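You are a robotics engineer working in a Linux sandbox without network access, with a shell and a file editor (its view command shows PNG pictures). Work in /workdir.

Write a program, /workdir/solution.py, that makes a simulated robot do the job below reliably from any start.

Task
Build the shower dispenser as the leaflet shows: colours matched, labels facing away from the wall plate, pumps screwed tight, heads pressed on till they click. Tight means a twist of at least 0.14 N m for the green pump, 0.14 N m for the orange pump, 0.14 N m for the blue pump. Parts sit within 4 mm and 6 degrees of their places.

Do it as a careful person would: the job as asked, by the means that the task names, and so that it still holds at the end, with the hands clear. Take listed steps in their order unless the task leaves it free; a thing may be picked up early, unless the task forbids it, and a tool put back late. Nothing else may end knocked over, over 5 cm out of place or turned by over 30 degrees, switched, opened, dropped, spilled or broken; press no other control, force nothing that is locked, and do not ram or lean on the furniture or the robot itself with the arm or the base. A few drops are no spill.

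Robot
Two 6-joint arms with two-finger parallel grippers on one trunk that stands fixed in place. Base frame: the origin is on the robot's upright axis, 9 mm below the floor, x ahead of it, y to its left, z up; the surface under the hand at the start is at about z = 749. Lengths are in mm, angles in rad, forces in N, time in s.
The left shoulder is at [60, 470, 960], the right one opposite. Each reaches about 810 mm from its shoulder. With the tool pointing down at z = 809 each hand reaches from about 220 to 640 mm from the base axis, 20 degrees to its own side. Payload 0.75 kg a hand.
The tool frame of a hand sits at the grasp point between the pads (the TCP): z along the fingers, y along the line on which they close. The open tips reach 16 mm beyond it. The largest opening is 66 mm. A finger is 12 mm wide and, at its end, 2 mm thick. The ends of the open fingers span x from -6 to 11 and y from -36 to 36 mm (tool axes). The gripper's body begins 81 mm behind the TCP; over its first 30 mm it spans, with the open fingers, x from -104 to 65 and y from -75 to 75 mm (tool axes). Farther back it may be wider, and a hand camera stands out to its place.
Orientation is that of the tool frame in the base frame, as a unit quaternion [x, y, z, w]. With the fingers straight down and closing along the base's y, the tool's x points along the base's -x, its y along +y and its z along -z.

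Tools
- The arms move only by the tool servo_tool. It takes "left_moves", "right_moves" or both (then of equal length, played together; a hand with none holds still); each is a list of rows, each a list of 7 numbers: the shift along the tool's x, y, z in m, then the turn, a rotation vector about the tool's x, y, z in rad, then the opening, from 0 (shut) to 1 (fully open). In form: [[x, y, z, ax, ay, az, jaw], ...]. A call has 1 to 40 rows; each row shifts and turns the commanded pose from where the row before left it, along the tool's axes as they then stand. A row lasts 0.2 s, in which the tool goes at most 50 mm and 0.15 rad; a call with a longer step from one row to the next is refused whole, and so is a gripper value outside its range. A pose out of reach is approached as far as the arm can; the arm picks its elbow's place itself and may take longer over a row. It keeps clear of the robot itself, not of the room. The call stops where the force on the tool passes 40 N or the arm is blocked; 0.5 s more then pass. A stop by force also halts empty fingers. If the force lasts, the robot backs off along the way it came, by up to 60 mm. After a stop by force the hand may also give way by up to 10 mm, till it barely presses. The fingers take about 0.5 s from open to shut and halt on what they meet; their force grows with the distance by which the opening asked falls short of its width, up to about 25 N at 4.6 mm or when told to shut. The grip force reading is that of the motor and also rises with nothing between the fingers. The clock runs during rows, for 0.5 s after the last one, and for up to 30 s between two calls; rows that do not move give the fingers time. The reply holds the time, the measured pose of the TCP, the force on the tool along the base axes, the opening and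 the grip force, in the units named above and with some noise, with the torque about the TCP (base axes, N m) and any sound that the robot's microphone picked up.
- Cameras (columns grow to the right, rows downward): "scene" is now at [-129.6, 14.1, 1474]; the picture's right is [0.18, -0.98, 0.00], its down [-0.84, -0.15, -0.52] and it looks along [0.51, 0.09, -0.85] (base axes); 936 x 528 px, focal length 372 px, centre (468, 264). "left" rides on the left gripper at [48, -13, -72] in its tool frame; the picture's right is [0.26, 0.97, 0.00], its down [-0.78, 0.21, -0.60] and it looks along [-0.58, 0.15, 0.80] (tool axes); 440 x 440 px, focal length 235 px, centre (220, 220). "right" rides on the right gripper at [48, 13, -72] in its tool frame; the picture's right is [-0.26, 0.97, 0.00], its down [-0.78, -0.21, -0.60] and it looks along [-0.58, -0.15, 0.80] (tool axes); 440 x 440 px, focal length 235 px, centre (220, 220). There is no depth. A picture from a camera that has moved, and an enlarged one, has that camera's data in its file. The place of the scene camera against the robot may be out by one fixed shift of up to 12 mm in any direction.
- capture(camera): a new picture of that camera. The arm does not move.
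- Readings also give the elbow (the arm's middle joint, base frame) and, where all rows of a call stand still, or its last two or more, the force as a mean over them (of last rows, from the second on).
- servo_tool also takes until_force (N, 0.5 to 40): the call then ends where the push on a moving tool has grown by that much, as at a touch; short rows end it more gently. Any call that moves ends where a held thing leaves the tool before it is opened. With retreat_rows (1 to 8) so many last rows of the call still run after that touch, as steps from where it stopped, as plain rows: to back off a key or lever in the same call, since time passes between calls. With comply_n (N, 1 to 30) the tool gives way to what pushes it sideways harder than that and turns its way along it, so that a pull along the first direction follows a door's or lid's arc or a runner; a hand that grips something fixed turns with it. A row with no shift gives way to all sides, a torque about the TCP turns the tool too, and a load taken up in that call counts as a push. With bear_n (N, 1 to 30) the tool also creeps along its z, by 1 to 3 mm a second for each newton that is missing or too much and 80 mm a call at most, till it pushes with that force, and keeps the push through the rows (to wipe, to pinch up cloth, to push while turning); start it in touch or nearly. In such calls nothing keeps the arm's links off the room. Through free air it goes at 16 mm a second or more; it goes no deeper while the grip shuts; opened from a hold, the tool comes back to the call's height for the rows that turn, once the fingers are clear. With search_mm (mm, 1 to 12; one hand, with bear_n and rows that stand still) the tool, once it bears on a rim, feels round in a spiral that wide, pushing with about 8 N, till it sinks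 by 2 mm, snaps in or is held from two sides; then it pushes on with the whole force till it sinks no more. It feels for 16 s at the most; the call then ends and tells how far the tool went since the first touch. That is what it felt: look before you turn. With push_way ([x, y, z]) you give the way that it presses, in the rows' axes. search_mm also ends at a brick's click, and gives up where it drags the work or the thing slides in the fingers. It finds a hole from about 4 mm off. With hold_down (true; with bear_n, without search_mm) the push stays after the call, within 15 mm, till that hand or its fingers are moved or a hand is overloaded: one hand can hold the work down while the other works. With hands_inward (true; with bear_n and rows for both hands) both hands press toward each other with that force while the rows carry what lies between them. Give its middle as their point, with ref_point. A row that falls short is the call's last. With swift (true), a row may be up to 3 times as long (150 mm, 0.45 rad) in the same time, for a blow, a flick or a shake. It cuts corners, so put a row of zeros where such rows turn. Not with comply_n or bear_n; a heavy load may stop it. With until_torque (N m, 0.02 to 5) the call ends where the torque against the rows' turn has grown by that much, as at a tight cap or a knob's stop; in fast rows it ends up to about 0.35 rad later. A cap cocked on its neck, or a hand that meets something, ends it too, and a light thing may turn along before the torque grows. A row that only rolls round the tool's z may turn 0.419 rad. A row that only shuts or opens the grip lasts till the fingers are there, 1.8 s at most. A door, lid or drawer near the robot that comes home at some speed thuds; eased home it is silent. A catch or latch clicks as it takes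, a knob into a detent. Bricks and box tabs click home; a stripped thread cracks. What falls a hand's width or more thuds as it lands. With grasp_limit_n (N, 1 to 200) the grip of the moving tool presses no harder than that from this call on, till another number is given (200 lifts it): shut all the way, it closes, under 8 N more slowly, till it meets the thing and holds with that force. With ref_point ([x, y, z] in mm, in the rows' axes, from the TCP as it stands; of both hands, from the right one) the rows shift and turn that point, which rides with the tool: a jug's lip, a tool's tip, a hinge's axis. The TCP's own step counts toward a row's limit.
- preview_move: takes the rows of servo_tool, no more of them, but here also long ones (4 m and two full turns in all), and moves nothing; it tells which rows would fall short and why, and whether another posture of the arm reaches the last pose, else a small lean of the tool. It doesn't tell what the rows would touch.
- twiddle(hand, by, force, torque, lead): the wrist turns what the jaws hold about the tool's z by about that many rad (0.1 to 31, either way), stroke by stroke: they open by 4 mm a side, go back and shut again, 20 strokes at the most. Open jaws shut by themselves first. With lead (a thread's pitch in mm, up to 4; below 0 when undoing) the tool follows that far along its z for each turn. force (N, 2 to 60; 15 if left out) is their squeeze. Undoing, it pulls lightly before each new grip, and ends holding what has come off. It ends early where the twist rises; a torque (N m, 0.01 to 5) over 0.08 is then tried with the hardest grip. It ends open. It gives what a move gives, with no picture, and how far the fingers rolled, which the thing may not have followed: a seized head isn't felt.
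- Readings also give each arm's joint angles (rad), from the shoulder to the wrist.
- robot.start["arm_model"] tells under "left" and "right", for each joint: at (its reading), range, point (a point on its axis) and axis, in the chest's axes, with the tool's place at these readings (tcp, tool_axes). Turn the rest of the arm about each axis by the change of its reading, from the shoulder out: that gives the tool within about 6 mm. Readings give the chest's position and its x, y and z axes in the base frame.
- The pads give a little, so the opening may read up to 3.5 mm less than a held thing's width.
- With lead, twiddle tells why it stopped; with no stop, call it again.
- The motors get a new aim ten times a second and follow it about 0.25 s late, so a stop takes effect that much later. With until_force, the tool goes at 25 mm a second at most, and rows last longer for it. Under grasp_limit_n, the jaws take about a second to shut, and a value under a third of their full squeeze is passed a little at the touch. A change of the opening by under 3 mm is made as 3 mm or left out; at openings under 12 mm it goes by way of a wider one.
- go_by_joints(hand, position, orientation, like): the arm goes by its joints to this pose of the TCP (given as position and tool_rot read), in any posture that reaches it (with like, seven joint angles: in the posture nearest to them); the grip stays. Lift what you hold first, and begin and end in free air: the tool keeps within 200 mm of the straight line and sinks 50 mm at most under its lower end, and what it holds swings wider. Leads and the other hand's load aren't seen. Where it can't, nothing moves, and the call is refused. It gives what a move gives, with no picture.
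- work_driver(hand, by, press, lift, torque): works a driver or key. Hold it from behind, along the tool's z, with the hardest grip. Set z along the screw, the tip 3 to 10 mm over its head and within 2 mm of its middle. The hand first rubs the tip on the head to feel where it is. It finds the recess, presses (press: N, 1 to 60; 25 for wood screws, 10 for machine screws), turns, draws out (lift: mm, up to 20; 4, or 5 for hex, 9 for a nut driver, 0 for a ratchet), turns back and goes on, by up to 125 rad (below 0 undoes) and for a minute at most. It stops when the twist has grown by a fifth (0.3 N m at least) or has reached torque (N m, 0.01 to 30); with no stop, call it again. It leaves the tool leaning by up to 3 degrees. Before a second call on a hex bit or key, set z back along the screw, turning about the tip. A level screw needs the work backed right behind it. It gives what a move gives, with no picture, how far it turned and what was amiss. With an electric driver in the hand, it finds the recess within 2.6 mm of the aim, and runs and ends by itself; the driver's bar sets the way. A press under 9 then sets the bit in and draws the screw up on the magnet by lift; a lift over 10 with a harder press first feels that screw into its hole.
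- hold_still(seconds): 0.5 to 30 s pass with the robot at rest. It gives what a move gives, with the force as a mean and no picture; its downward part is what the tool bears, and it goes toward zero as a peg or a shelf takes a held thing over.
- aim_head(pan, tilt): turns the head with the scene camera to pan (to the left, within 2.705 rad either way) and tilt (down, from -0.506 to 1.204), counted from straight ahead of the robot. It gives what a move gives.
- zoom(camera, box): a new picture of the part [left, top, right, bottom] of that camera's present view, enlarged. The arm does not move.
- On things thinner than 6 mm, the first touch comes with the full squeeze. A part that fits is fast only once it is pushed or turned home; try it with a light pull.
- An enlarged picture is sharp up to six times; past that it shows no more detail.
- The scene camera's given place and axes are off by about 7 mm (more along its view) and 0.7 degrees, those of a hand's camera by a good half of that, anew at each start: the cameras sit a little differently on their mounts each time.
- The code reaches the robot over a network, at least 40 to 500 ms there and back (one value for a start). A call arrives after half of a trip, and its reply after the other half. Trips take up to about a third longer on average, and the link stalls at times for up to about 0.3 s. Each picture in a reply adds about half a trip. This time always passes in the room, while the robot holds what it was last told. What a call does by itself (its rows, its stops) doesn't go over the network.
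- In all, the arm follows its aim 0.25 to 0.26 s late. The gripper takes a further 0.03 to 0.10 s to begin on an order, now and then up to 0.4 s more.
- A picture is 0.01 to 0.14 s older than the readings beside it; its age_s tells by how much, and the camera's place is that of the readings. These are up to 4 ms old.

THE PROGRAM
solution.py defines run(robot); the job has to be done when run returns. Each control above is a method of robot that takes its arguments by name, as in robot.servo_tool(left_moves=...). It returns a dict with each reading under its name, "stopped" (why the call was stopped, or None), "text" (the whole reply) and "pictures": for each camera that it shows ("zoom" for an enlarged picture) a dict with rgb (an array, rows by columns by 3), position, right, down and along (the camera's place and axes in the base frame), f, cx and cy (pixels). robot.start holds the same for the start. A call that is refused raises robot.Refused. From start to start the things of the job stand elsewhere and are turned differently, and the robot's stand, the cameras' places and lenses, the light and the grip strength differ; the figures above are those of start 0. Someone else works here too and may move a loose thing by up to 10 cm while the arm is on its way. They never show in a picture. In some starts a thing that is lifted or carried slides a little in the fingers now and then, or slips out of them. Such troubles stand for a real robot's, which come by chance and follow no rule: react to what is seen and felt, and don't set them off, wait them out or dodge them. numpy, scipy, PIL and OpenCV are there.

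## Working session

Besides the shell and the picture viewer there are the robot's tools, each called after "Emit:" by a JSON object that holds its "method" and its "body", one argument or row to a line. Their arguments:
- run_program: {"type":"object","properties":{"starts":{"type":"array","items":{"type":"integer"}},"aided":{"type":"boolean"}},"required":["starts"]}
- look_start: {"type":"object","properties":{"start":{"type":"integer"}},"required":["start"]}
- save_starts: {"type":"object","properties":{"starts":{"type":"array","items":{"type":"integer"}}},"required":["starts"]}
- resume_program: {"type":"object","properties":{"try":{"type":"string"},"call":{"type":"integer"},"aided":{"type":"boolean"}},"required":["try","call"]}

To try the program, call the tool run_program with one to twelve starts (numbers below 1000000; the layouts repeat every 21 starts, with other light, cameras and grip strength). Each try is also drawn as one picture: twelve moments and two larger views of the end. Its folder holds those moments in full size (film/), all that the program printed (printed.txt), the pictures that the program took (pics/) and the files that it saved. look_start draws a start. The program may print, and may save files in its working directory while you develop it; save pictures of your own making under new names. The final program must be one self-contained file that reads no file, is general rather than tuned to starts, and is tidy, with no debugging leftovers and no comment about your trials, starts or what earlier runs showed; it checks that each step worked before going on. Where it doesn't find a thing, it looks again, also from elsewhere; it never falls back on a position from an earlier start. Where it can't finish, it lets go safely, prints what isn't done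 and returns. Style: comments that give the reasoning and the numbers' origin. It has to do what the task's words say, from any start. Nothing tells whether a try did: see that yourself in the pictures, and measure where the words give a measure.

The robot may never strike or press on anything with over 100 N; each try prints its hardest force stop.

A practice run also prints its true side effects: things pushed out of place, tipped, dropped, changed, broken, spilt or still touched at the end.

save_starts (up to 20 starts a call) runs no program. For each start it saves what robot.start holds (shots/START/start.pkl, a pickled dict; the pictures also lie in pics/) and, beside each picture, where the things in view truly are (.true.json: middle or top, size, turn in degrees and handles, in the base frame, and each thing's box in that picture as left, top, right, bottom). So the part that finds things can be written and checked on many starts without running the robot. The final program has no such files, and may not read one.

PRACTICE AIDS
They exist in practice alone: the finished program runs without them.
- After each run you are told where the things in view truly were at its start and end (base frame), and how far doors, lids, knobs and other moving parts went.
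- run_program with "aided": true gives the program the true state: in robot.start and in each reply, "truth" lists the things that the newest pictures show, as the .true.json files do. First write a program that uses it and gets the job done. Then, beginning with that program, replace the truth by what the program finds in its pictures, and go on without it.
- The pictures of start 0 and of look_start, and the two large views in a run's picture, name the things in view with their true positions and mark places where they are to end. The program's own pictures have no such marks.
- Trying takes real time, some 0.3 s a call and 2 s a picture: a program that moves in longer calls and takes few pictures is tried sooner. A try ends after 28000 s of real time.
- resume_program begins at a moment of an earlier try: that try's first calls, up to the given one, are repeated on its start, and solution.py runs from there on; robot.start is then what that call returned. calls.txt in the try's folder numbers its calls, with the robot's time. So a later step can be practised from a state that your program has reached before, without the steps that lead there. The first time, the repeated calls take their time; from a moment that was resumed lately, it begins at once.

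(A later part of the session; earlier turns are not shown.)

```bash
cd /workdir && cat src/50_world.py src/55_parts.py
```

```text
# ---------------------------------------------------------------------------------------------
# The map: one Kalman filter over the parts' poses and the errors of arms and cameras.
# Its frame is the base frame, levelled with the table.
# ---------------------------------------------------------------------------------------------

FREE = 1e3  # a standard deviation that leaves a direction open


class Filter:
    """Holds the joint covariance; each node keeps its own mean and owns a slice of the state."""

    SIZE = 162  # two arms of 24 numbers, and 6 each for three cameras, the table and 15 things

    def __init__(self):
        self.nodes, self.used, self.covariance = [], 0, np.zeros((self.SIZE, self.SIZE))

    def add(self, node, sigma):
        node.slot = slice(self.used, self.used + len(sigma))
        node.rows = np.eye(self.SIZE)[node.slot]
        self.covariance[node.slot, node.slot] = np.diag(np.square(sigma))
        self.used += len(sigma)
        self.nodes.append(node)

    def doubt(self, rows):
        return rows @ self.covariance @ rows.T

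    def update(self, rows, info, pull):
        """Takes in evidence, in information form, on the six quantities rows @ state."""
        gain = self.covariance @ rows.T @ np.linalg.inv(np.eye(6) + info @ self.doubt(rows))
        self.covariance -= gain @ info @ rows @ self.covariance
        self.covariance = (self.covariance + self.covariance.T) / 2
        for node in self.nodes:
            node.nudge(gain[node.slot] @ pull)

    def redefine(self, slot, rows):
        """From now on the state's slot stands for rows @ state."""
        change = np.eye(self.SIZE)
        change[slot] = rows
        self.covariance = change @ self.covariance @ change.T

    def loosen(self, parts, frame, sigma):
        """The parts may have moved as one body, by sigma along and about this frame's axes."""
        rows = sum(part.rows.T @ part.stirred(frame, sigma) for part in parts)
        self.covariance += rows @ rows.T

    def hand_over(self, node, holder):
        """From now on the node rides with this holder, or, with none, stays where it is."""
        T, rows = relative(node, holder) if holder else node.locate()
        self.redefine(node.slot, rows)
        node.local, node.holder = T, holder

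    def pin(self, node, reference, wanted, sigma):
        """The node is at this pose in the reference's frame, within sigma along and about that frame's axes."""
        T, rows = relative(node, reference)
        axes = upright_axes(T) / sigma
        self.update(rows, axes @ axes.T, axes @ axes.T @ to_twist(inverse(T) @ wanted))


def relative(node, reference):
    """Pose of a node in another's frame, and the rows that give its error twist from the state."""
    (T, rows), (base, base_rows) = node.locate(), reference.locate()
    T = inverse(base) @ T
    return T, rows - adjoint(inverse(T)) @ base_rows


class Body:
    """A node with a pose of its own, in the map or in the hand that holds it."""

    def __init__(self, kalman, local, sigma):
        self.local, self.holder = local, None
        kalman.add(self, sigma)

    def nudge(self, twist):
        self.local = self.local @ from_twist(twist)

    def locate(self):
        if self.holder is None:
            return self.local, self.rows
        T, rows = self.holder.locate()
        return T @ self.local, self.rows + adjoint(inverse(self.local)) @ rows

    @property
    def pose(self):
        return self.locate()[0]


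class ArmModel:
    """Where an arm's tool truly is, given the joint angles that are read.

    The errors are an offset and a give under load for each joint, and a twist of the whole arm. Against
    measured poses these leave about 0.4 mm and 0.1 degrees; that rest, the play, is drawn anew as the arm moves.
    """

    OFFSET, GIVE, BASE, PLAY = (slice(k, k + 6) for k in range(0, 24, 6))
    PLAY_SIGMA = np.array([0.4] * 3 + [0.002] * 3)

    def __init__(self, kalman, side, q):
        self.kalman, self.side, self.q, self.errors = kalman, side, q, np.zeros(24)
        self.shoulder = shift(60, -470 * side, 960)
        self._located = None
        kalman.add(self, np.r_[0.015, 0.02, 0.02, 0.03, 0.03, 0.04, 0, 0.002, 0.004, 0.012, 0.012, 0,
                               [7] * 3, [0.004] * 3, self.PLAY_SIGMA])

    def nudge(self, change):
        self.errors, self._located = self.errors + change, None

    def _base(self):
        return self.shoulder @ from_twist(self.errors[self.BASE]) @ inverse(self.shoulder)

    def _bend(self, q):
        return self.errors[self.OFFSET] + self.errors[self.GIVE] * weight_torques(self.side, q)

    def true_chain(self, q):
        """True joint points and tool pose at the read angles q."""
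        points, _, tool = chain(self.side, q + self._bend(q))
        return carry(self._base(), points), self._base() @ tool @ from_twist(self.errors[self.PLAY])

    def locate(self):
        if self._located is None:
            points, axes, tool = chain(self.side, self.q + self._bend(self.q))
            screws = adjoint(inverse(tool)) @ np.c_[np.cross(points, axes), axes].T
            rows = np.c_[screws, screws * weight_torques(self.side, self.q),
                         adjoint(inverse(tool) @ self.shoulder), np.eye(6)]
            self._located = self.true_chain(self.q)[1], rows @ self.rows
        return self._located

    @property
    def pose(self):
        return self.locate()[0]

    def solve(self, tools):
        """The angles to be read with the tool truly at these poses; for an array, the give is taken as it is now."""
        q = joints_for(self.side, inverse(self._base()) @ tools @ inverse(from_twist(self.errors[self.PLAY])))
        return q - self._bend(q - self._bend(q) if q.ndim == 1 else self.q)

    def moved_to(self, q):
        kept = np.exp(-np.linalg.norm(q - self.q) / 0.5 - 0.03)
        slot = slice(self.slot.stop - 6, self.slot.stop)
        self.kalman.redefine(slot, kept * self.rows[self.PLAY])
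        self.kalman.covariance[slot, slot] += np.diag(self.PLAY_SIGMA ** 2) * (1 - kept ** 2)
        self.errors[self.PLAY] *= kept
        self.q, self._located = q, None


# ---------------------------------------------------------------------------------------------
# The things on the table
# ---------------------------------------------------------------------------------------------

# Standard deviations of a thing's pose about a way of resting, along and about the table's axes.
FLAT = np.array([FREE, FREE, 0.1, 0.001, 0.001, FREE])
PROPPED = np.array([FREE, FREE, 10, 0.2, 0.2, FREE])


def resting(shape, rotation):
    """The shape so turned, with its lowest point on the table."""
    return shift(z=-carry(rotation, shape.skin)[:, 2].min()) @ rotation


class Part(Body):
    """rests lists the ways the part can lie on the table, the usual one first."""

    def __init__(self, kalman, kind, material, shape, rests=(np.eye(4),), anchor=None):
        super().__init__(kalman, np.eye(4), np.zeros(6))
        self.kind, self.material, self.shape = kind, material, shape
        self.name = f"{COLOURS[material]} {kind}" if material in COLOURS else kind
        self.rests = [resting(shape, rotation) for rotation in rests]
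        self.anchor = shape.middle if anchor is None else np.array(anchor)  # the middle of its coloured patch
        self.round = kind in ("collar", "pump")
        self.shows = np.r_[np.ones(5), 0 if self.round else 1]
        self.known = False

    def without_spin(self, covariance):
        """No picture shows a round part's turn about its axis, so that turn is kept as it is."""
        return covariance * np.outer(self.shows, self.shows)

    def stirred(self, frame, sigma):
        """A root of the covariance that comes of moving it by sigma along and about a frame's axes."""
        return self.shows[:, None] * adjoint(inverse(self.pose) @ frame) * sigma

    @property
    def pivot(self):
        """The frame about which it moves unseen: the hand that holds it, or the map's axes at its anchor."""
        return self.holder.pose if self.holder else shift(*carry(self.pose, self.anchor))


def make_parts(kalman):
    """All things, large before small: what is found early explains the patches that it covers."""
    on_side = [turn("y", np.pi / 2) @ turn("z", a) for a in full_circle(4)]
    parts = [Part(kalman, "bottle", c, bottle_shape(c), [np.eye(4), *on_side]) for c in COLOURS]
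    parts += [Part(kalman, "rack", WHITE, rack_shape(), anchor=(0, 0, 120)),
              Part(kalman, "bracket", METAL, bracket_shape()),
              Part(kalman, "plate", METAL, plate_shape())]
    # A pump lies on its cap and the end of its tube, which slopes it by 0.13 rad.
    parts += [Part(kalman, "pump", c, pump_shape(c), [turn("y", np.pi / 2 - 0.13)], (0, 0, 10)) for c in COLOURS]
    parts += [Part(kalman, "collar", c, collar_shape(c)) for c in COLOURS]
    parts += [Part(kalman, "head", c, head_shape(c)) for c in COLOURS]
    return {(part.kind, part.material): part for part in parts}
```

```bash
cd /workdir && cat src/60_sight.py src/65_arm.py
```

```text
# ---------------------------------------------------------------------------------------------
# Looking
# ---------------------------------------------------------------------------------------------

GOOD_FIT = 0.55
DECK = block_shape((-300, -640, 700), (185, 640, 833), BLACK)  # the plate on which the arms stand
LEAFLET = block_shape((0, -450, 0), (150, 300, 310), WHITE)
# How far a thing may have moved since it was last seen: untouched, touched, shoved, and in the fingers.
STILL = np.array([0.15, 0.15, 0.03, 3e-4, 3e-4, 0.001])
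TOUCHED = np.array([2.5, 2.5, 0.1, 0.002, 0.002, 0.05])
MOVED = np.array([10, 10, 0.3, 0.005, 0.005, 0.2])
GRIPPED = np.array([1.5, 1, 1.5, 0.02, 0.04, 0.02])
SLIPPED = np.array([5, 3, 7, 0.06, 0.25, 0.1])


def camera_pose(data):
    u, _, v = np.linalg.svd(np.c_[data["right"], data["down"], data["along"]])
    return pose(u @ v, data["position"])


class Camera(Body):
    def __init__(self, kalman, name, data, local, sigma, holder=None):
        super().__init__(kalman, local, sigma)
        self.name, self.holder = name, holder
        self.focal, self.centre = data["f"], np.array([data["cx"], data["cy"]])
        self.size = np.array(data["rgb"].shape[1::-1])
        self.tint = None  # the table's colour as this camera shows it, at unit brightness
        self.opening = FULL_OPENING

    def pixels(self, points):
        points = carry(inverse(self.pose), points)
        return points[..., :2] / np.maximum(points[..., 2:], 10) * self.focal + self.centre

    def fingers(self, opening):
        """Balls in a hand camera's frame that cover what it sees of its own hand."""
        balls = hand_balls(opening)
        balls = np.c_[carry(inverse(self.local), balls[:, :3]), balls[:, 3] + 2]
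        return balls[np.linalg.norm(balls[:, :3], axis=1) > 1.3 * balls[:, 3]]

    def framed(self, points):
        """Which points, given in a hand camera's frame, are in its picture and not behind the open fingers."""
        inside = abs(points[:, :2]).max(1) * self.focal < points[:, 2] * self.size[0] / 2.1
        return inside & ~meets_balls(unit(points), self.fingers(FULL_OPENING))


class Sight:
    """Takes pictures and keeps the map in step with them."""

    def __init__(self, robot, kalman):
        self.robot, self.kalman = robot, kalman
        self.table = Body(kalman, shift(z=741), [0, 0, 10, 0, 0, 0])
        self.parts = make_parts(kalman)
        self.table_rim = None
        self.scene = None

    def known(self):
        return [part for part in self.parts.values() if part.known]

    def on_plane(self, camera, rays, height=0.0):
        """Where rays of a camera meet the level plane at this height above the table."""
        T = camera.pose
        rays = rays @ T[:3, :3].T
        return T[:3, 3] + rays * (self.table.pose[2, 3] + height - T[2, 3]) / np.minimum(rays[:, 2:], -1e-3)

    def inside_rim(self, points):
        """How far inside the table's rim each point lies."""
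        along = unit(np.roll(self.table_rim, -1, 0) - self.table_rim)
        offset = points[..., None, :2] - self.table_rim
        return (along[:, 0] * offset[..., 1] - along[:, 1] * offset[..., 0]).min(-1)

    def _balance(self, camera, data):
        """The picture divided by the table's colour in it."""
        rgb = data["rgb"].astype(np.float32)
        small = cv2.blur(rgb, (5, 5))[2::6, 2::6] + 1
        v, u = grid(np.arange(small.shape[0]), np.arange(small.shape[1])).T * 6 + 2
        x, y, _ = self.on_plane(camera, np.c_[u - data["cx"], v - data["cy"], np.full(len(u), data["f"])]).T
        level = small.mean(2).ravel()
        tints = small.reshape(-1, 3) / level[:, None]
        # In front of the robot, most of what is bright and pale is table.
        likely = (abs(x - 470) < 220) & (abs(y) < 450) & (level > 60) & (np.ptp(tints, axis=1) < 0.6)
        if camera.tint is None:
            camera.tint = np.median(tints[likely], 0)
        alike = (abs(tints - camera.tint).max(1) < 0.025) & (level > 50)
        if (alike & likely).mean() > 0.15:
            camera.tint = np.median(tints[alike & likely], 0)
        brightness = np.percentile(level[alike], 60) if alike.mean() > 0.03 else 140
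        return rgb / (camera.tint * brightness).astype(np.float32)

    def _zoom(self, camera, low, high):
        box = [int(v) for v in (*low, *high)]
        return self.robot.zoom(camera=camera.name, box=box)["pictures"]["zoom"]

    def picture(self, camera, points=None):
        """A new picture, enlarged (five times at most) to frame these points of the map."""
        size = camera.size
        if points is not None:
            pixels = np.clip(camera.pixels(points), 0, camera.size)
            size = camera.size * np.clip(((np.ptp(pixels, axis=0) + 24) / camera.size).max(), 0.2, 1)
        if size[0] > 0.9 * camera.size[0]:
            data = self.robot.capture(camera=camera.name)["pictures"][camera.name]
        else:
            low = np.clip((pixels.min(0) + pixels.max(0) - size) / 2, 0, camera.size - size)
            data = self._zoom(camera, low, low + size)
        return Picture(self._balance(camera, data), data["f"], (data["cx"], data["cy"]),
                       camera.fingers(camera.opening) if camera.holder else None)

    def aim_scene_camera(self):
        """Points the head at the table, once and for all, and finds the table's rim."""
        self.robot.aim_head(pan=0, tilt=0.85)
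        data = self.robot.capture(camera="scene")["pictures"]["scene"]
        self.scene = Camera(self.kalman, "scene", data, camera_pose(data), [7, 7, 9, 0.01, 0.01, 0.01])
        picture = Picture(self._balance(self.scene, data), data["f"], (data["cx"], data["cy"]))
        pixels = grid(np.arange(picture.size[1]), np.arange(picture.size[0]))[:, ::-1]
        points = self.on_plane(self.scene, picture.rays(pixels))
        top = (picture.label == TABLE) & (abs(picture.signals[GREY]) < 0.05) & (picture.signals[BRIGHT] > -0.4)
        top &= (points[:, 0] < 800).reshape(top.shape)
        top = cv2.morphologyEx(cv2.medianBlur(top.astype(np.uint8), 3), cv2.MORPH_OPEN, np.ones((5, 5), np.uint8))
        _, patch, stats, _ = cv2.connectedComponentsWithStats(top)
        largest = points[patch.ravel() == 1 + stats[1:, cv2.CC_STAT_AREA].argmax(), :2]
        self.table_rim = cv2.approxPolyDP(cv2.convexHull(largest.astype(np.float32)), 6, True)[:, 0].astype(float)

    def panorama(self):
        """The whole table from the scene camera, put together from six pictures enlarged three times."""
        camera, tile = self.scene, self.scene.size // 3
        corners = camera.pixels(np.array([(x, y, z) for x, z in ((190, 730), (800, 1020)) for y in (-680, 680)]))
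        low, high = np.clip([corners.min(0), corners.max(0) - tile], 0, camera.size - tile)
        origin = np.floor(np.minimum(low, high))
        size = tuple(3 * int(v) for v in np.maximum(low, high) + tile - origin)
        centre = 3 * (camera.centre - origin)
        total = np.zeros((size[1], size[0], 4), np.float32)
        for corner in grid(np.linspace(low[0], high[0], 3), np.linspace(low[1], high[1], 2)):
            data = self._zoom(camera, corner, corner + tile)
            # Weights that fade towards each tile's rim leave no seams to be taken for edges.
            fade = np.outer(*(np.minimum(np.arange(n) + 1, n - np.arange(n)) for n in data["rgb"].shape[:2]))
            layer = np.dstack([self._balance(camera, data) * fade[..., None], fade]).astype(np.float32)
            scale = 3 * camera.focal / data["f"]
            offset = centre - 0.5 - scale * (np.array([data["cx"], data["cy"]]) - 0.5)
            total += cv2.warpAffine(layer, np.c_[np.eye(2) * scale, offset], size)
        return Picture(total[..., :3] / np.maximum(total[..., 3:], 1e-3), 3 * camera.focal, centre)

    def unhidden(self, eye, points, *ignored):
        """Which points have none of the known things between them and the eye."""
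        view = shift(*-eye)
        items = [(DECK, view)] + [(part.shape, view @ part.pose) for part in self.known() if part not in ignored]
        return cast_scene(items, unit(points - eye))[0] > np.linalg.norm(points - eye, axis=1) - 3

    def _others(self, camera, part):
        view = inverse(camera.pose)
        return [(DECK, view)] + [(other.shape, view @ other.pose) for other in self.known() if other is not part]

    def follow(self, camera, picture, part, stirs=(STILL, MOVED)):
        """Fits a part near its place in the map, and takes a good fit in. Returns True if it is there,
        False if it clearly is not, and None if the picture cannot tell.

        stirs are ever wider doubts about how far it has moved; the map takes over the first that explains it.
        """
        guess, rows = relative(part, camera)
        if picture.focal < 0.55 * np.linalg.norm(carry(guess, part.anchor)):  # pixels a mm
            return None
        others, missing = self._others(camera, part), True
        for sigma in stirs:
            root = part.stirred(part.pivot, sigma)
            fit = Fit(picture, part.shape, guess, self.kalman.doubt(rows) + root @ root.T, others)
            trace("follow", camera, picture, part, fit)
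            if fit.seen < 40:
                return None
            if fit.quality > GOOD_FIT and fit.surprise < 22:  # chance leaves one fit in a thousand above 22
                self.kalman.covariance[part.slot, part.slot] += root @ root.T
                self.kalman.update(rows, fit.info, fit.pull)
                return True
            missing &= fit.quality < 0.3
        return False if missing else None

    def _patches(self, camera, picture, part):
        """Boxes round the patches of the part's material, over the table, that no known thing explains."""
        mask = cv2.morphologyEx((picture.label == part.material).astype(np.uint8), cv2.MORPH_OPEN,
                                np.ones((3, 3), np.uint8))[::2, ::2].copy()
        v, u = np.nonzero(mask)
        rays = picture.rays(2.0 * np.c_[u, v])
        inside = np.maximum(*(self.inside_rim(self.on_plane(camera, rays, h)) for h in (0, part.anchor[2]))) > -40
        mask[v[~inside], u[~inside]] = 0
        v, u, rays = v[inside], u[inside], rays[inside]
        material = cast_scene(self._others(camera, part), rays)[1]
        explained = np.zeros_like(mask)
        explained[v, u] = material == part.material if part.material in COLOURS else material != TABLE
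        mask[cv2.dilate(explained, np.ones((5, 5), np.uint8)) > 0] = 0
        mask = cv2.morphologyEx(mask, cv2.MORPH_CLOSE, np.ones((5, 5), np.uint8))
        _, _, stats, middles = cv2.connectedComponentsWithStats(mask)
        distance = np.linalg.norm(self.on_plane(camera, picture.rays(2 * middles)) - camera.pose[:3, 3], axis=1)
        area = stats[:, cv2.CC_STAT_AREA] * (2 * distance / picture.focal) ** 2
        # A patch under a tenth of the part's usual area is too little to tell what it is.
        least = 40 if part.kind in ("collar", "pump", "head") else 500
        order = [k for k in np.argsort(-area) if k > 0 and area[k] > least][:8]
        return [(2.0 * stats[k, :2], 2.0 * (stats[k, :2] + stats[k, 2:4])) for k in order]

    def _guesses(self, camera, picture, part, rests):
        """For each patch, way of resting and heading: the best place of the part's outline, and its score."""
        view, guesses = inverse(camera.pose), []
        headings = {"collar": 1, "head": 24, "bottle": 24}.get(part.kind, 72)
        for patch, (low, high) in enumerate(self._patches(camera, picture, part)):
            middle = (low + high)[None] / 2
            scale = picture.focal / carry(view, self.on_plane(camera, picture.rays(middle)))[0, 2]
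            tolerance = (4 if part.shape.reach > 100 else 2.5) * scale
            half = np.minimum(0.35 * (high - low), 100 * scale) + 0.3 * min(part.shape.reach, 60) * scale
            shifts = grid(*(np.arange(-h, h, max(tolerance, h / 14)) for h in half))
            margin = 2 * part.shape.reach * scale
            field = EdgeField(picture, low - margin, high + margin, tolerance)
            for rest, angle in itertools.product(rests, full_circle(headings)):
                lying = self.table.pose @ turn("z", angle) @ rest
                anchor, height = carry(lying, part.anchor), carry(rest, part.anchor)[2]

                def placed(pixel):
                    return shift(*self.on_plane(camera, picture.rays(pixel), height)[0] - anchor) @ lying

                outline = Outline(picture, part.shape, view @ placed(middle))
                if len(outline) >= 10:
                    scores = field.score(outline, shifts[:, None]) / (outline.trust.sum() + 5)
                    guesses.append((scores.max(), patch, rest, placed(middle + shifts[scores.argmax()])))
        return sorted(guesses, key=lambda guess: -guess[0])

    def find(self, camera, picture, part, any_rest=False):
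        """Searches the whole picture for a part, and enters it in the map if it is there."""
        view, others, tried, best = inverse(camera.pose), self._others(camera, part), [], None
        table, table_rows = relative(self.table, camera)
        for _, patch, rest, T in self._guesses(camera, picture, part, part.rests if any_rest else part.rests[:1]):
            same_patch = [old for old_patch, old in tried if old_patch == patch]
            if len(same_patch) >= 4 or any(np.linalg.norm(to_twist(inverse(T) @ old)[3:]) < 0.4 for old in same_patch):
                continue
            tried.append((patch, T))
            camera_doubt = self.kalman.doubt(adjoint(inverse(T) @ self.table.pose) @ table_rows)
            for sigma in (PROPPED,) if part.kind == "pump" else (FLAT, PROPPED):
                doubt = spread(T, np.minimum(sigma, [3, 3, 3, 0.15, 0.15, 4 / part.shape.reach]))
                # Along the line of sight only the part's size tells where it is.
                sight = np.r_[unit(inverse(view @ T)[:3, 3]), 0, 0, 0]
                doubt += np.outer(sight, sight) * (camera_doubt[:3, :3].trace() + sigma[2] ** 2)
                doubt[3:, 3:] += camera_doubt[3:, 3:]
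                fit = Fit(picture, part.shape, view @ T, part.without_spin(doubt), others)
                merit = fit.quality * fit.seen / (fit.seen + 15) - (0.1 if sigma is PROPPED else 0)
                if fit.quality > GOOD_FIT and fit.seen > 50 and (best is None or merit > best[0]):
                    best = merit, fit, rest, sigma
                trace("find", camera, picture, part, fit)
                if not 0.2 < fit.quality < 0.75:
                    break
            if len(tried) >= 7:
                break
        if best is None:
            return False
        _, fit, rest, sigma = best
        part.local, part.holder, part.known = camera.pose @ fit.pose, None, True
        self.kalman.redefine(part.slot, 0 * part.rows)
        self.kalman.covariance[part.slot, part.slot] = part.without_spin(np.diag([50.0] * 3 + [0.5] * 3) ** 2)
        self.kalman.update(relative(part, camera)[1], fit.info, fit.pull - fit.info @ fit.twist)
        self.lay(part, rest, sigma)
        trace("found", camera, picture, part, fit)
        return True

    def lay(self, part, rest, sigma):
        """Tells the map that the part rests on the table in this way."""
        T = inverse(self.table.pose) @ part.pose
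        wanted = turn("z", heading(T @ inverse(rest))) @ rest
        wanted[:2, 3] = T[:2, 3]
        self.kalman.pin(part, self.table, wanted, sigma)


# ---------------------------------------------------------------------------------------------
# Moving an arm
# ---------------------------------------------------------------------------------------------

# A joint stops short of its aim by its friction, and sags under the arm's weight. These figures (rad,
# and rad per N m of weight_torques) were fitted to the readings of moves in free air.
FRICTION = np.array([2.5, 4.25, 6, 2.1, 2.6, 2.3]) / 1000
LOAD_FRICTION = np.array([0, 1.35, 0, 0, 0, 0]) / 1000
SAG = np.array([0, 0.95, 0.2, 30, 13, 0]) / 1000
STIFFNESS = np.array([43, 265, 227, 10, 37, 10])  # N m per rad
ROW_SHIFT, ROW_TURN, MOST_ROWS = 49.0, 0.147, 40  # just within servo_tool's limits
FAST, SLOW, CREEP = 44.0, 14.0, 6.0               # mm per row


class Setback(Exception):
    """A step went wrong in a way that a fresh look and another try may mend."""


def spaced(side, waypoints, pace):
    """Joint angles along straight lines between waypoints, pace mm of tool travel apart, easing in and out."""
    rows = [0.0]
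    for a, b in zip(waypoints, waypoints[1:]):
        middle = (a + b) / 2
        rate = to_twist(inverse(chain(side, middle)[2]) @ chain(side, middle + (b - a) / 100)[2]) * 100
        turning = max(np.linalg.norm(rate[3:]), abs(b - a).max())
        rows.append(rows[-1] + 1e-6 + max(np.linalg.norm(rate[:3]), 320 * turning) / pace)
    count = int(rows[-1] + 2)
    steps = np.minimum(np.minimum(np.arange(count), np.arange(count)[::-1]) + 1, 3)
    marks = np.cumsum(steps) / steps.sum() * rows[-1]
    return np.array([np.interp(marks, rows, column) for column in np.array(waypoints).T]).T


class Arm:
    """Turns wanted joint readings into servo_tool rows, and keeps the arm's model up to date."""

    def __init__(self, robot, kalman, name):
        self.robot, self.name, self.side = robot, name, 1 if name == "right" else -1
        self.reply, self.jaw, self.held = robot.start, robot.start[name + "_opening"], None
        self.model = ArmModel(kalman, self.side, self._angles())
        self.way, self.aim = np.zeros(6), self.q  # which way each joint last turned, and what it was told
        data = robot.capture(camera=name)["pictures"][name]
        mount = inverse(chain(self.side, self.q)[2]) @ camera_pose(data)
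        self.camera = Camera(kalman, name, data, mount, [2.5, 2.5, 3.5, 0.006, 0.006, 0.006], self.model)

    @property
    def q(self):
        return self.model.q

    @property
    def opening(self):
        return self.reply[self.name + "_opening"]

    def _angles(self):
        """The joint readings, which are rounded to 1 mrad, sharpened by the finer reading of the position."""
        q = np.delete(self.reply[self.name + "_joint angles"], 2)
        points, axes, tool = chain(self.side, q)
        miss = self.reply[self.name + "_position"] - tool[:3, 3]
        return q + 0.7 * np.linalg.pinv(np.cross(axes, tool[:3, 3] - points).T) @ miss

    def _aim_for(self, q, push=0.0):
        """What to tell the joints so that they come to q, there pushing down with this force."""
        torques = weight_torques(self.side, q)
        points, axes, tool = chain(self.side, q)
        pushing = -push * np.cross(axes, tool[:3, 3] - points)[:, 2] / 1000
        return q + self.way * (FRICTION + LOAD_FRICTION * abs(torques)) - SAG * torques + pushing / STIFFNESS

    def take_reply(self, reply, trust=1.0):
        """Takes in the readings. The rows are steps from an aim that cannot be read, so what is believed
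        of it is drawn, with this trust, towards the aim that would explain the readings in free air."""
        self.reply = reply
        self.model.moved_to(self._angles())
        self.camera.opening = self.opening
        self.aim = self.aim + trust * (self._aim_for(self.q) - self.aim)

    def play(self, path, touching=False, pushes=0.0, **options):
        """Runs through these joint angles, a row each. Returns why the robot stopped, if it did."""
        rows, last = [], self.q
        trust = 0 if touching else min(1, 0.6 + 4 * np.linalg.norm(path[-1] - last))
        for q, push in zip(path, np.broadcast_to(pushes, len(path))):
            moved = abs(q - last) > 5e-4
            self.way, last = np.where(moved, np.sign(q - last), self.way), np.where(moved, q, last)
            aim = self._aim_for(q, push)
            step = to_twist(inverse(chain(self.side, self.aim)[2]) @ chain(self.side, aim)[2])
            count = int(max(np.linalg.norm(step[:3]) / ROW_SHIFT, np.linalg.norm(step[3:]) / ROW_TURN)) + 1
            tools = [chain(self.side, between)[2] for between in np.linspace(self.aim, aim, count + 1)]
            for a, b in zip(tools, tools[1:]):
                step = to_twist(inverse(a) @ b)
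                rows.append(np.r_[step[:3] / 1000, step[3:], self.jaw / FULL_OPENING].tolist())
            self.aim = aim
        for first in range(0, len(rows), MOST_ROWS):
            reply = self.robot.servo_tool(**{self.name + "_moves": rows[first:first + MOST_ROWS]}, **options)
            if reply["stopped"]:
                break
        trace("play", self, path[-1], reply, touching)
        self.take_reply(reply, 1 if reply["stopped"] else trust)
        return reply["stopped"]

    def move(self, waypoints, pace, touching=False):
        """Goes through these joint angles; any stop on the way is a setback."""
        if stopped := self.play(spaced(self.side, [self.q, *waypoints], pace), touching):
            raise Setback(f"the {self.name} arm was stopped: {stopped}")

    def line_to(self, tool):
        """Waypoints, 15 mm apart, on the straight line to a true pose of the tool."""
        start = self.model.pose
        twist = to_twist(inverse(start) @ tool)
        shares = np.linspace(0, 1, int(np.linalg.norm(twist[:3]) / 15) + 2)[1:]
        return [np.clip(self.model.solve(start @ from_twist(share * twist)), JOINT_LOW - 0.08, JOINT_HIGH + 0.04)
                for share in shares]

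    def set_jaw(self, opening):
        self.jaw = min(opening, FULL_OPENING)
        rows = [[0] * 6 + [self.jaw / FULL_OPENING]] * 2
        self.take_reply(self.robot.servo_tool(**{self.name + "_moves": rows}), 0)

    def balls(self, q):
        """Balls in the map that cover the hand, its load and the forearm at these angles."""
        points, tool = self.model.true_chain(q)
        balls = hand_balls(self.opening if self.held else max(self.opening, self.jaw))
        if self.held:
            skin = carry(self.held.local, self.held.shape.skin)
            balls = np.vstack([balls, np.c_[skin, np.zeros(len(skin))]])
        forearm = np.c_[np.linspace(points[3], points[2], 7), np.full(7, 42)]
        return np.vstack([np.c_[carry(tool, balls[:, :3]), balls[:, 3]], forearm])
```

```bash
cd /workdir && cat src/70_room.py src/75_grasps.py
```

```text
# ---------------------------------------------------------------------------------------------
# Keeping clear
# ---------------------------------------------------------------------------------------------

ROOMY = 30.0  # a clearance beyond which more makes no difference


def placed_balls(poses, balls):
    """Centres of the balls (or points) at each of an array of poses."""
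    return np.einsum("...ij,nj->...ni", poses[..., :3, :3], balls[:, :3]) + poses[..., None, :3, 3]


def clearance(items, centres, radii):
    """The least gap, up to ROOMY, between each set of balls (the last axis) and the (shape, pose) items."""
    flat, radii = centres.reshape(-1, 3), np.broadcast_to(radii, centres.shape[:-1]).ravel()
    gaps, low, high = np.full(len(flat), ROOMY), flat.min(0, initial=FAR), flat.max(0, initial=-FAR)
    for shape, T in items:
        middle = carry(T, shape.middle)
        if np.linalg.norm(np.clip(middle, low, high) - middle) < shape.reach + radii.max(initial=0) + ROOMY:
            local = carry(inverse(T), flat)
            outside = abs(local - shape.middle) - (shape.corners[-1] - shape.middle)
            near = np.flatnonzero(np.maximum(np.maximum(outside[:, 0], outside[:, 1]), outside[:, 2]) - radii < gaps)
            gaps[near] = np.minimum(gaps[near], shape.distance(local[near]) - radii[near])
    return gaps.reshape(centres.shape[:-1]).min(-1)


def raised(q, angle):
    """The posture with the arm swung up about the shoulder, and the hand pointing about as before."""
    return np.clip(q + angle * np.array([0, -1, 0, 0, np.cos(q[3]), 0]), np.minimum(q, JOINT_LOW), np.maximum(q, JOINT_HIGH))


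class Room:
    """What the arms have to keep clear of: table, deck, leaflet, the things in the map, and each other."""

    def __init__(self, sight, arms):
        self.sight, self.arms = sight, arms
        self.fixtures = [(DECK, np.eye(4))]

    def fence_off_leaflet(self):
        """The leaflet leans back behind all the things, so a leaning wall just beyond the farthest keeps it safe."""
        far = max(carry(part.pose, part.shape.skin)[:, 0].max() for part in self.sight.known())
        self.fixtures[1:] = [(LEAFLET, self.sight.table.pose @ shift(x=max(far, 610) + 25) @ turn("y", 0.42))]

    def items(self, *ignored):
        return self.fixtures + [(part.shape, part.pose) for part in self.sight.known()
                                if part.holder is None and part not in ignored]

    def gaps(self, arm, path):
        """The arm's clearance at each of these joint angles."""
        balls = np.array([arm.balls(q) for q in path])
        centres, radii = balls[..., :3], balls[..., 3]
        gaps = np.minimum(clearance(self.items(), centres, radii),
                          (centres[..., 2] - radii).min(1) - self.sight.table.pose[2, 3])
        other = next(other for other in self.arms if other is not arm)
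        for *centre, radius in other.balls(other.q):
            if radius > 20:
                gaps = np.minimum(gaps, (np.linalg.norm(centres - centre, axis=2) - radii).min(1) - radius - 15)
        return gaps

    def route(self, arm, goal):
        """Waypoints to the goal: the lowest arch that keeps well clear, or else the one that comes nearest to that."""
        first, last = self.gaps(arm, [arm.q, goal])
        best = -np.inf, None
        for up, down in sorted(itertools.product((0, 0.12, 0.27, 0.45, 0.7), repeat=2), key=sum):
            waypoints = [raised(arm.q, up), raised(goal, down), goal]
            path = spaced(arm.side, [arm.q, *waypoints], 20)
            # Close to either end no more room can be asked for than there is at that end.
            steps = 2.0 * np.arange(len(path))
            wanted = np.minimum(np.minimum(min(first, 0.6 * first) + steps, min(last, 0.6 * last) + steps[::-1]), 25)
            spare = (self.gaps(arm, path) - wanted).min()
            if spare > -1:
                return waypoints
            best = max(best, (spare, waypoints), key=lambda option: option[0])
        if best[0] < -15:
            raise Setback(f"the {arm.name} arm has no clear way")
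        return best[1]

# ---------------------------------------------------------------------------------------------
# Choosing arm and grasp, and places to set a part down where one grasp cannot do it all
# ---------------------------------------------------------------------------------------------

SPARE_OPENING = 13.0  # beyond a part's width, to take it and to let it go
LIFT = 20.0          # straight up from the table
RELAY_COST = 4.0


class Grasp:
    """The tool's pose in a part's frame, the width between the fingers there, and how much it is disliked."""

    def __init__(self, tool, width, cost):
        self.tool, self.width, self.cost = tool, width, cost
        self.opening = min(width + SPARE_OPENING, FULL_OPENING)


def pinches(frame, width, depth, tilts, cost=0.0, floor=-FAR):
    """Grasps that close along a frame's y axis, tilted (in degrees) about that axis from straight down.

    The tips reach up to depth beyond the frame's origin, but their corners stay above the floor.
    """
    grasps = []
    for tilt, flip in itertools.product(np.radians(tilts), (0, np.pi)):
        deepest = (frame[2, 3] - floor - 6 * abs(np.sin(tilt))) / max(np.cos(tilt), 0.1)
        tool = frame @ turn("y", np.pi + tilt) @ turn("z", flip) @ shift(-TIP_SIDE, 0, min(depth, deepest) - TIP_REACH)
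        grasps.append(Grasp(tool, width, cost))
    return grasps


def grasps_for(kind):
    across, leaning = turn("z", np.pi / 2), np.arange(-60, 61, 10)
    if kind == "bottle":
        tilts = np.arange(-90, 91, 15)
        return (pinches(shift(z=101), 46, 17, tilts) + pinches(shift(z=101) @ across, 52, 17, tilts, 0.5)
                + [grasp for a in full_circle(16)[:8]
                   for grasp in pinches(shift(z=133) @ turn("z", a), 24, 11, (-85, -65, -45, 45, 65, 85), 5, SHOULDER + 3)])
    if kind == "bracket":
        return pinches(shift(0, 30.5, 54), 3, 16, np.arange(-70, 71, 10), 0, RIM + 4)
    if kind == "plate":
        return [grasp for x in (-25, 0, 25) for grasp in pinches(shift(x, 0, 9), 54, 9, leaning, abs(x) / 12, 2)]
    if kind == "collar":
        return pinches(shift(z=5), 37, 4, leaning, 0, 1.2)
    if kind == "pump":
        return pinches(shift(z=10.5), 34, 10, np.arange(-120, 121, 10))
    return pinches(shift(z=10) @ across, 22, 8, leaning, 0, 2.5)


def equivalents(part, T):
    """The poses at which the part looks just as it does at T, keeping a round part's y axis level."""
    if not part.round:
        return np.array([T @ turn("z", a) for a in full_circle(2 if part.kind == "plate" else 1)])
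    row, count = (0, 24) if abs(T[2, 2]) > 0.97 else (2, 2)
    return np.array([T @ turn("z", np.arctan2(T[row, 1], T[row, 0]) + a) for a in full_circle(count)])


def backed_off(tools, distance):
    """The tool's pose drawn back half along its fingers and half upwards."""
    moved = tools.copy()
    moved[..., :3, 3] += distance * unit(np.array([0, 0, 1]) - tools[..., :3, 2])
    return moved


def strain(q):
    """A cost that grows near the ends of the joints' ranges, and with a rolled forearm, which sags."""
    margin = np.maximum(np.minimum(q - JOINT_LOW, JOINT_HIGH - q), 0)
    return 1.5 * np.exp(-margin / 0.12).sum(-1) + 0.3 * abs(q[..., 3])


def reach_costs(arm, tools, travel):
    """Cost of having the tool at these poses and on the upright line above them; infinite out of reach."""
    q = arm.model.solve(np.array([shift(z=height) @ tools for height in (0, travel / 2, travel)]))
    smooth = abs(np.diff(q, axis=0)).max((0, -1)) < 0.25 + travel / 400
    return np.where(within_range(q).all(0) & smooth, strain(q).max(0) + 2 * (1 + tools[..., 2, 2]), np.inf)


class Place:
    """A pose for a part on some base, the height from which it goes straight down there, and a dislike."""

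    def __init__(self, base, local, travel=LIFT, cost=0.0):
        self.base, self.local, self.travel, self.cost = base, local, travel, cost

    @property
    def pose(self):
        return self.base.pose @ self.local


class Planner:
    """The cheapest way of one part to a goal, as a chain of grasps with stops on the table between them."""

    def __init__(self, room, part, goals, grasps):
        self.room, self.part, self.goals, self.grasps = room, part, goals, grasps
        self.tools = np.array([grasp.tool for grasp in grasps])
        self.dislike = np.array([grasp.cost for grasp in grasps])
        self.openings = np.array([grasp.opening for grasp in grasps])
        self.items, self.table = room.items(part), room.sight.table.pose

    def costs(self, place):
        """Cost for each arm, equivalent pose and grasp of having the hand at this place, things in the way included."""
        tools = equivalents(self.part, place.pose)[:, None] @ self.tools
        costs = np.array([reach_costs(arm, tools, place.travel) for arm in self.room.arms])
        for opening in np.unique(self.openings):
            chosen, balls = np.isfinite(costs).any(0) & (self.openings == opening), hand_balls(opening)
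            centres = placed_balls(np.array([backed_off(tools[chosen], distance) for distance in (0, 20, 45)]), balls)
            gap = clearance(self.items, centres, balls[:, 3]).min(0)
            above = (centres[0, ..., 2] - balls[:, 3]).min(-1) - self.table[2, 3]
            costs[:, chosen] += np.where((gap > 0) & (above > -1.5), 3 * np.exp(-abs(gap) / 3), np.inf)
        return costs

    def spots(self):
        """Free places on the table; those with more room round them are liked better."""
        part, sight = self.part, self.room.sight
        headings = full_circle({"collar": 1, "bracket": 24}.get(part.kind, 12))
        poses = np.array([shift(x, y) @ turn("z", a) @ part.rests[0]
                          for x, y, a in grid(np.arange(270, 600, 40), np.arange(-440, 441, 55), headings)])
        skin = placed_balls(self.table @ poses, part.shape.skin[::max(1, len(part.shape.skin) // 60)])
        gaps = np.minimum(clearance(self.items, skin, 15) + 15, sight.inside_rim(skin).min(1) - 40)
        return [Place(sight.table, T, cost=4 * np.exp(-(gap - 15) / 10)) for T, gap in zip(poses, gaps) if gap > 15]

    def cheapest(self, first_costs):
        """Given the costs (arms x grasps) of getting hold of the part: the arm's number, the grasp's
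        number, and the place to take it next."""
        goal_costs = np.array([self.costs(goal).min(1) + goal.cost for goal in self.goals])
        places, onward = self.goals, goal_costs
        if not (first_costs + self.dislike + goal_costs).min() < first_costs.min() + goal_costs.min() + RELAY_COST:
            spots = self.spots()
            places, onward = self.goals + spots, self._with_stops(first_costs, goal_costs, spots)
        total = first_costs + self.dislike + onward
        if not np.isfinite(total.min()):
            raise Setback(f"no grasp takes the {self.part.name} to its place")
        place, arm, grasp = np.unravel_index(total.argmin(), total.shape)
        return arm, grasp, places[place]

    def _with_stops(self, first_costs, goal_costs, spots):
        """Cost to the end by way of each goal and spot, with up to three stops. Spots are first rated by
        reach alone; the dearer test for things in the way is made only for those on the best chain."""
        tools = np.array([equivalents(self.part, spot.pose) for spot in spots])[:, :, None] @ self.tools
        hand = hand_balls(FULL_OPENING)
        low = (placed_balls(tools[0], hand)[..., 2] - hand[:, 3]).min(-1) < self.table[2, 3] - 1.5
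        costs = np.full((len(spots), 2, *low.shape), np.inf)
        for number, arm in enumerate(self.room.arms):
            costs[:, number, ~low] = reach_costs(arm, tools[:, ~low], LIFT)
        costs, fees, tested = costs.min(2), np.array([spot.cost + RELAY_COST for spot in spots]), set()
        while True:
            levels = [np.concatenate([goal_costs, np.full(costs.shape, np.inf)])]
            for _ in range(3):
                from_spot = fees + (costs + self.dislike + levels[0].min(0)).min((1, 2))
                levels.insert(0, np.concatenate([goal_costs, costs + from_spot[:, None, None]]))
            holding, chain_of_spots = first_costs, set()
            for onward in levels:
                spot = (holding + self.dislike + onward).min((1, 2)).argmin() - len(self.goals)
                if spot < 0:
                    break
                holding = costs[spot]
                chain_of_spots.add(spot)
            if chain_of_spots <= tested:
                return levels[0]
            for spot in chain_of_spots - tested:
                costs[spot] = self.costs(spots[spot]).min(1)
            tested |= chain_of_spots
```

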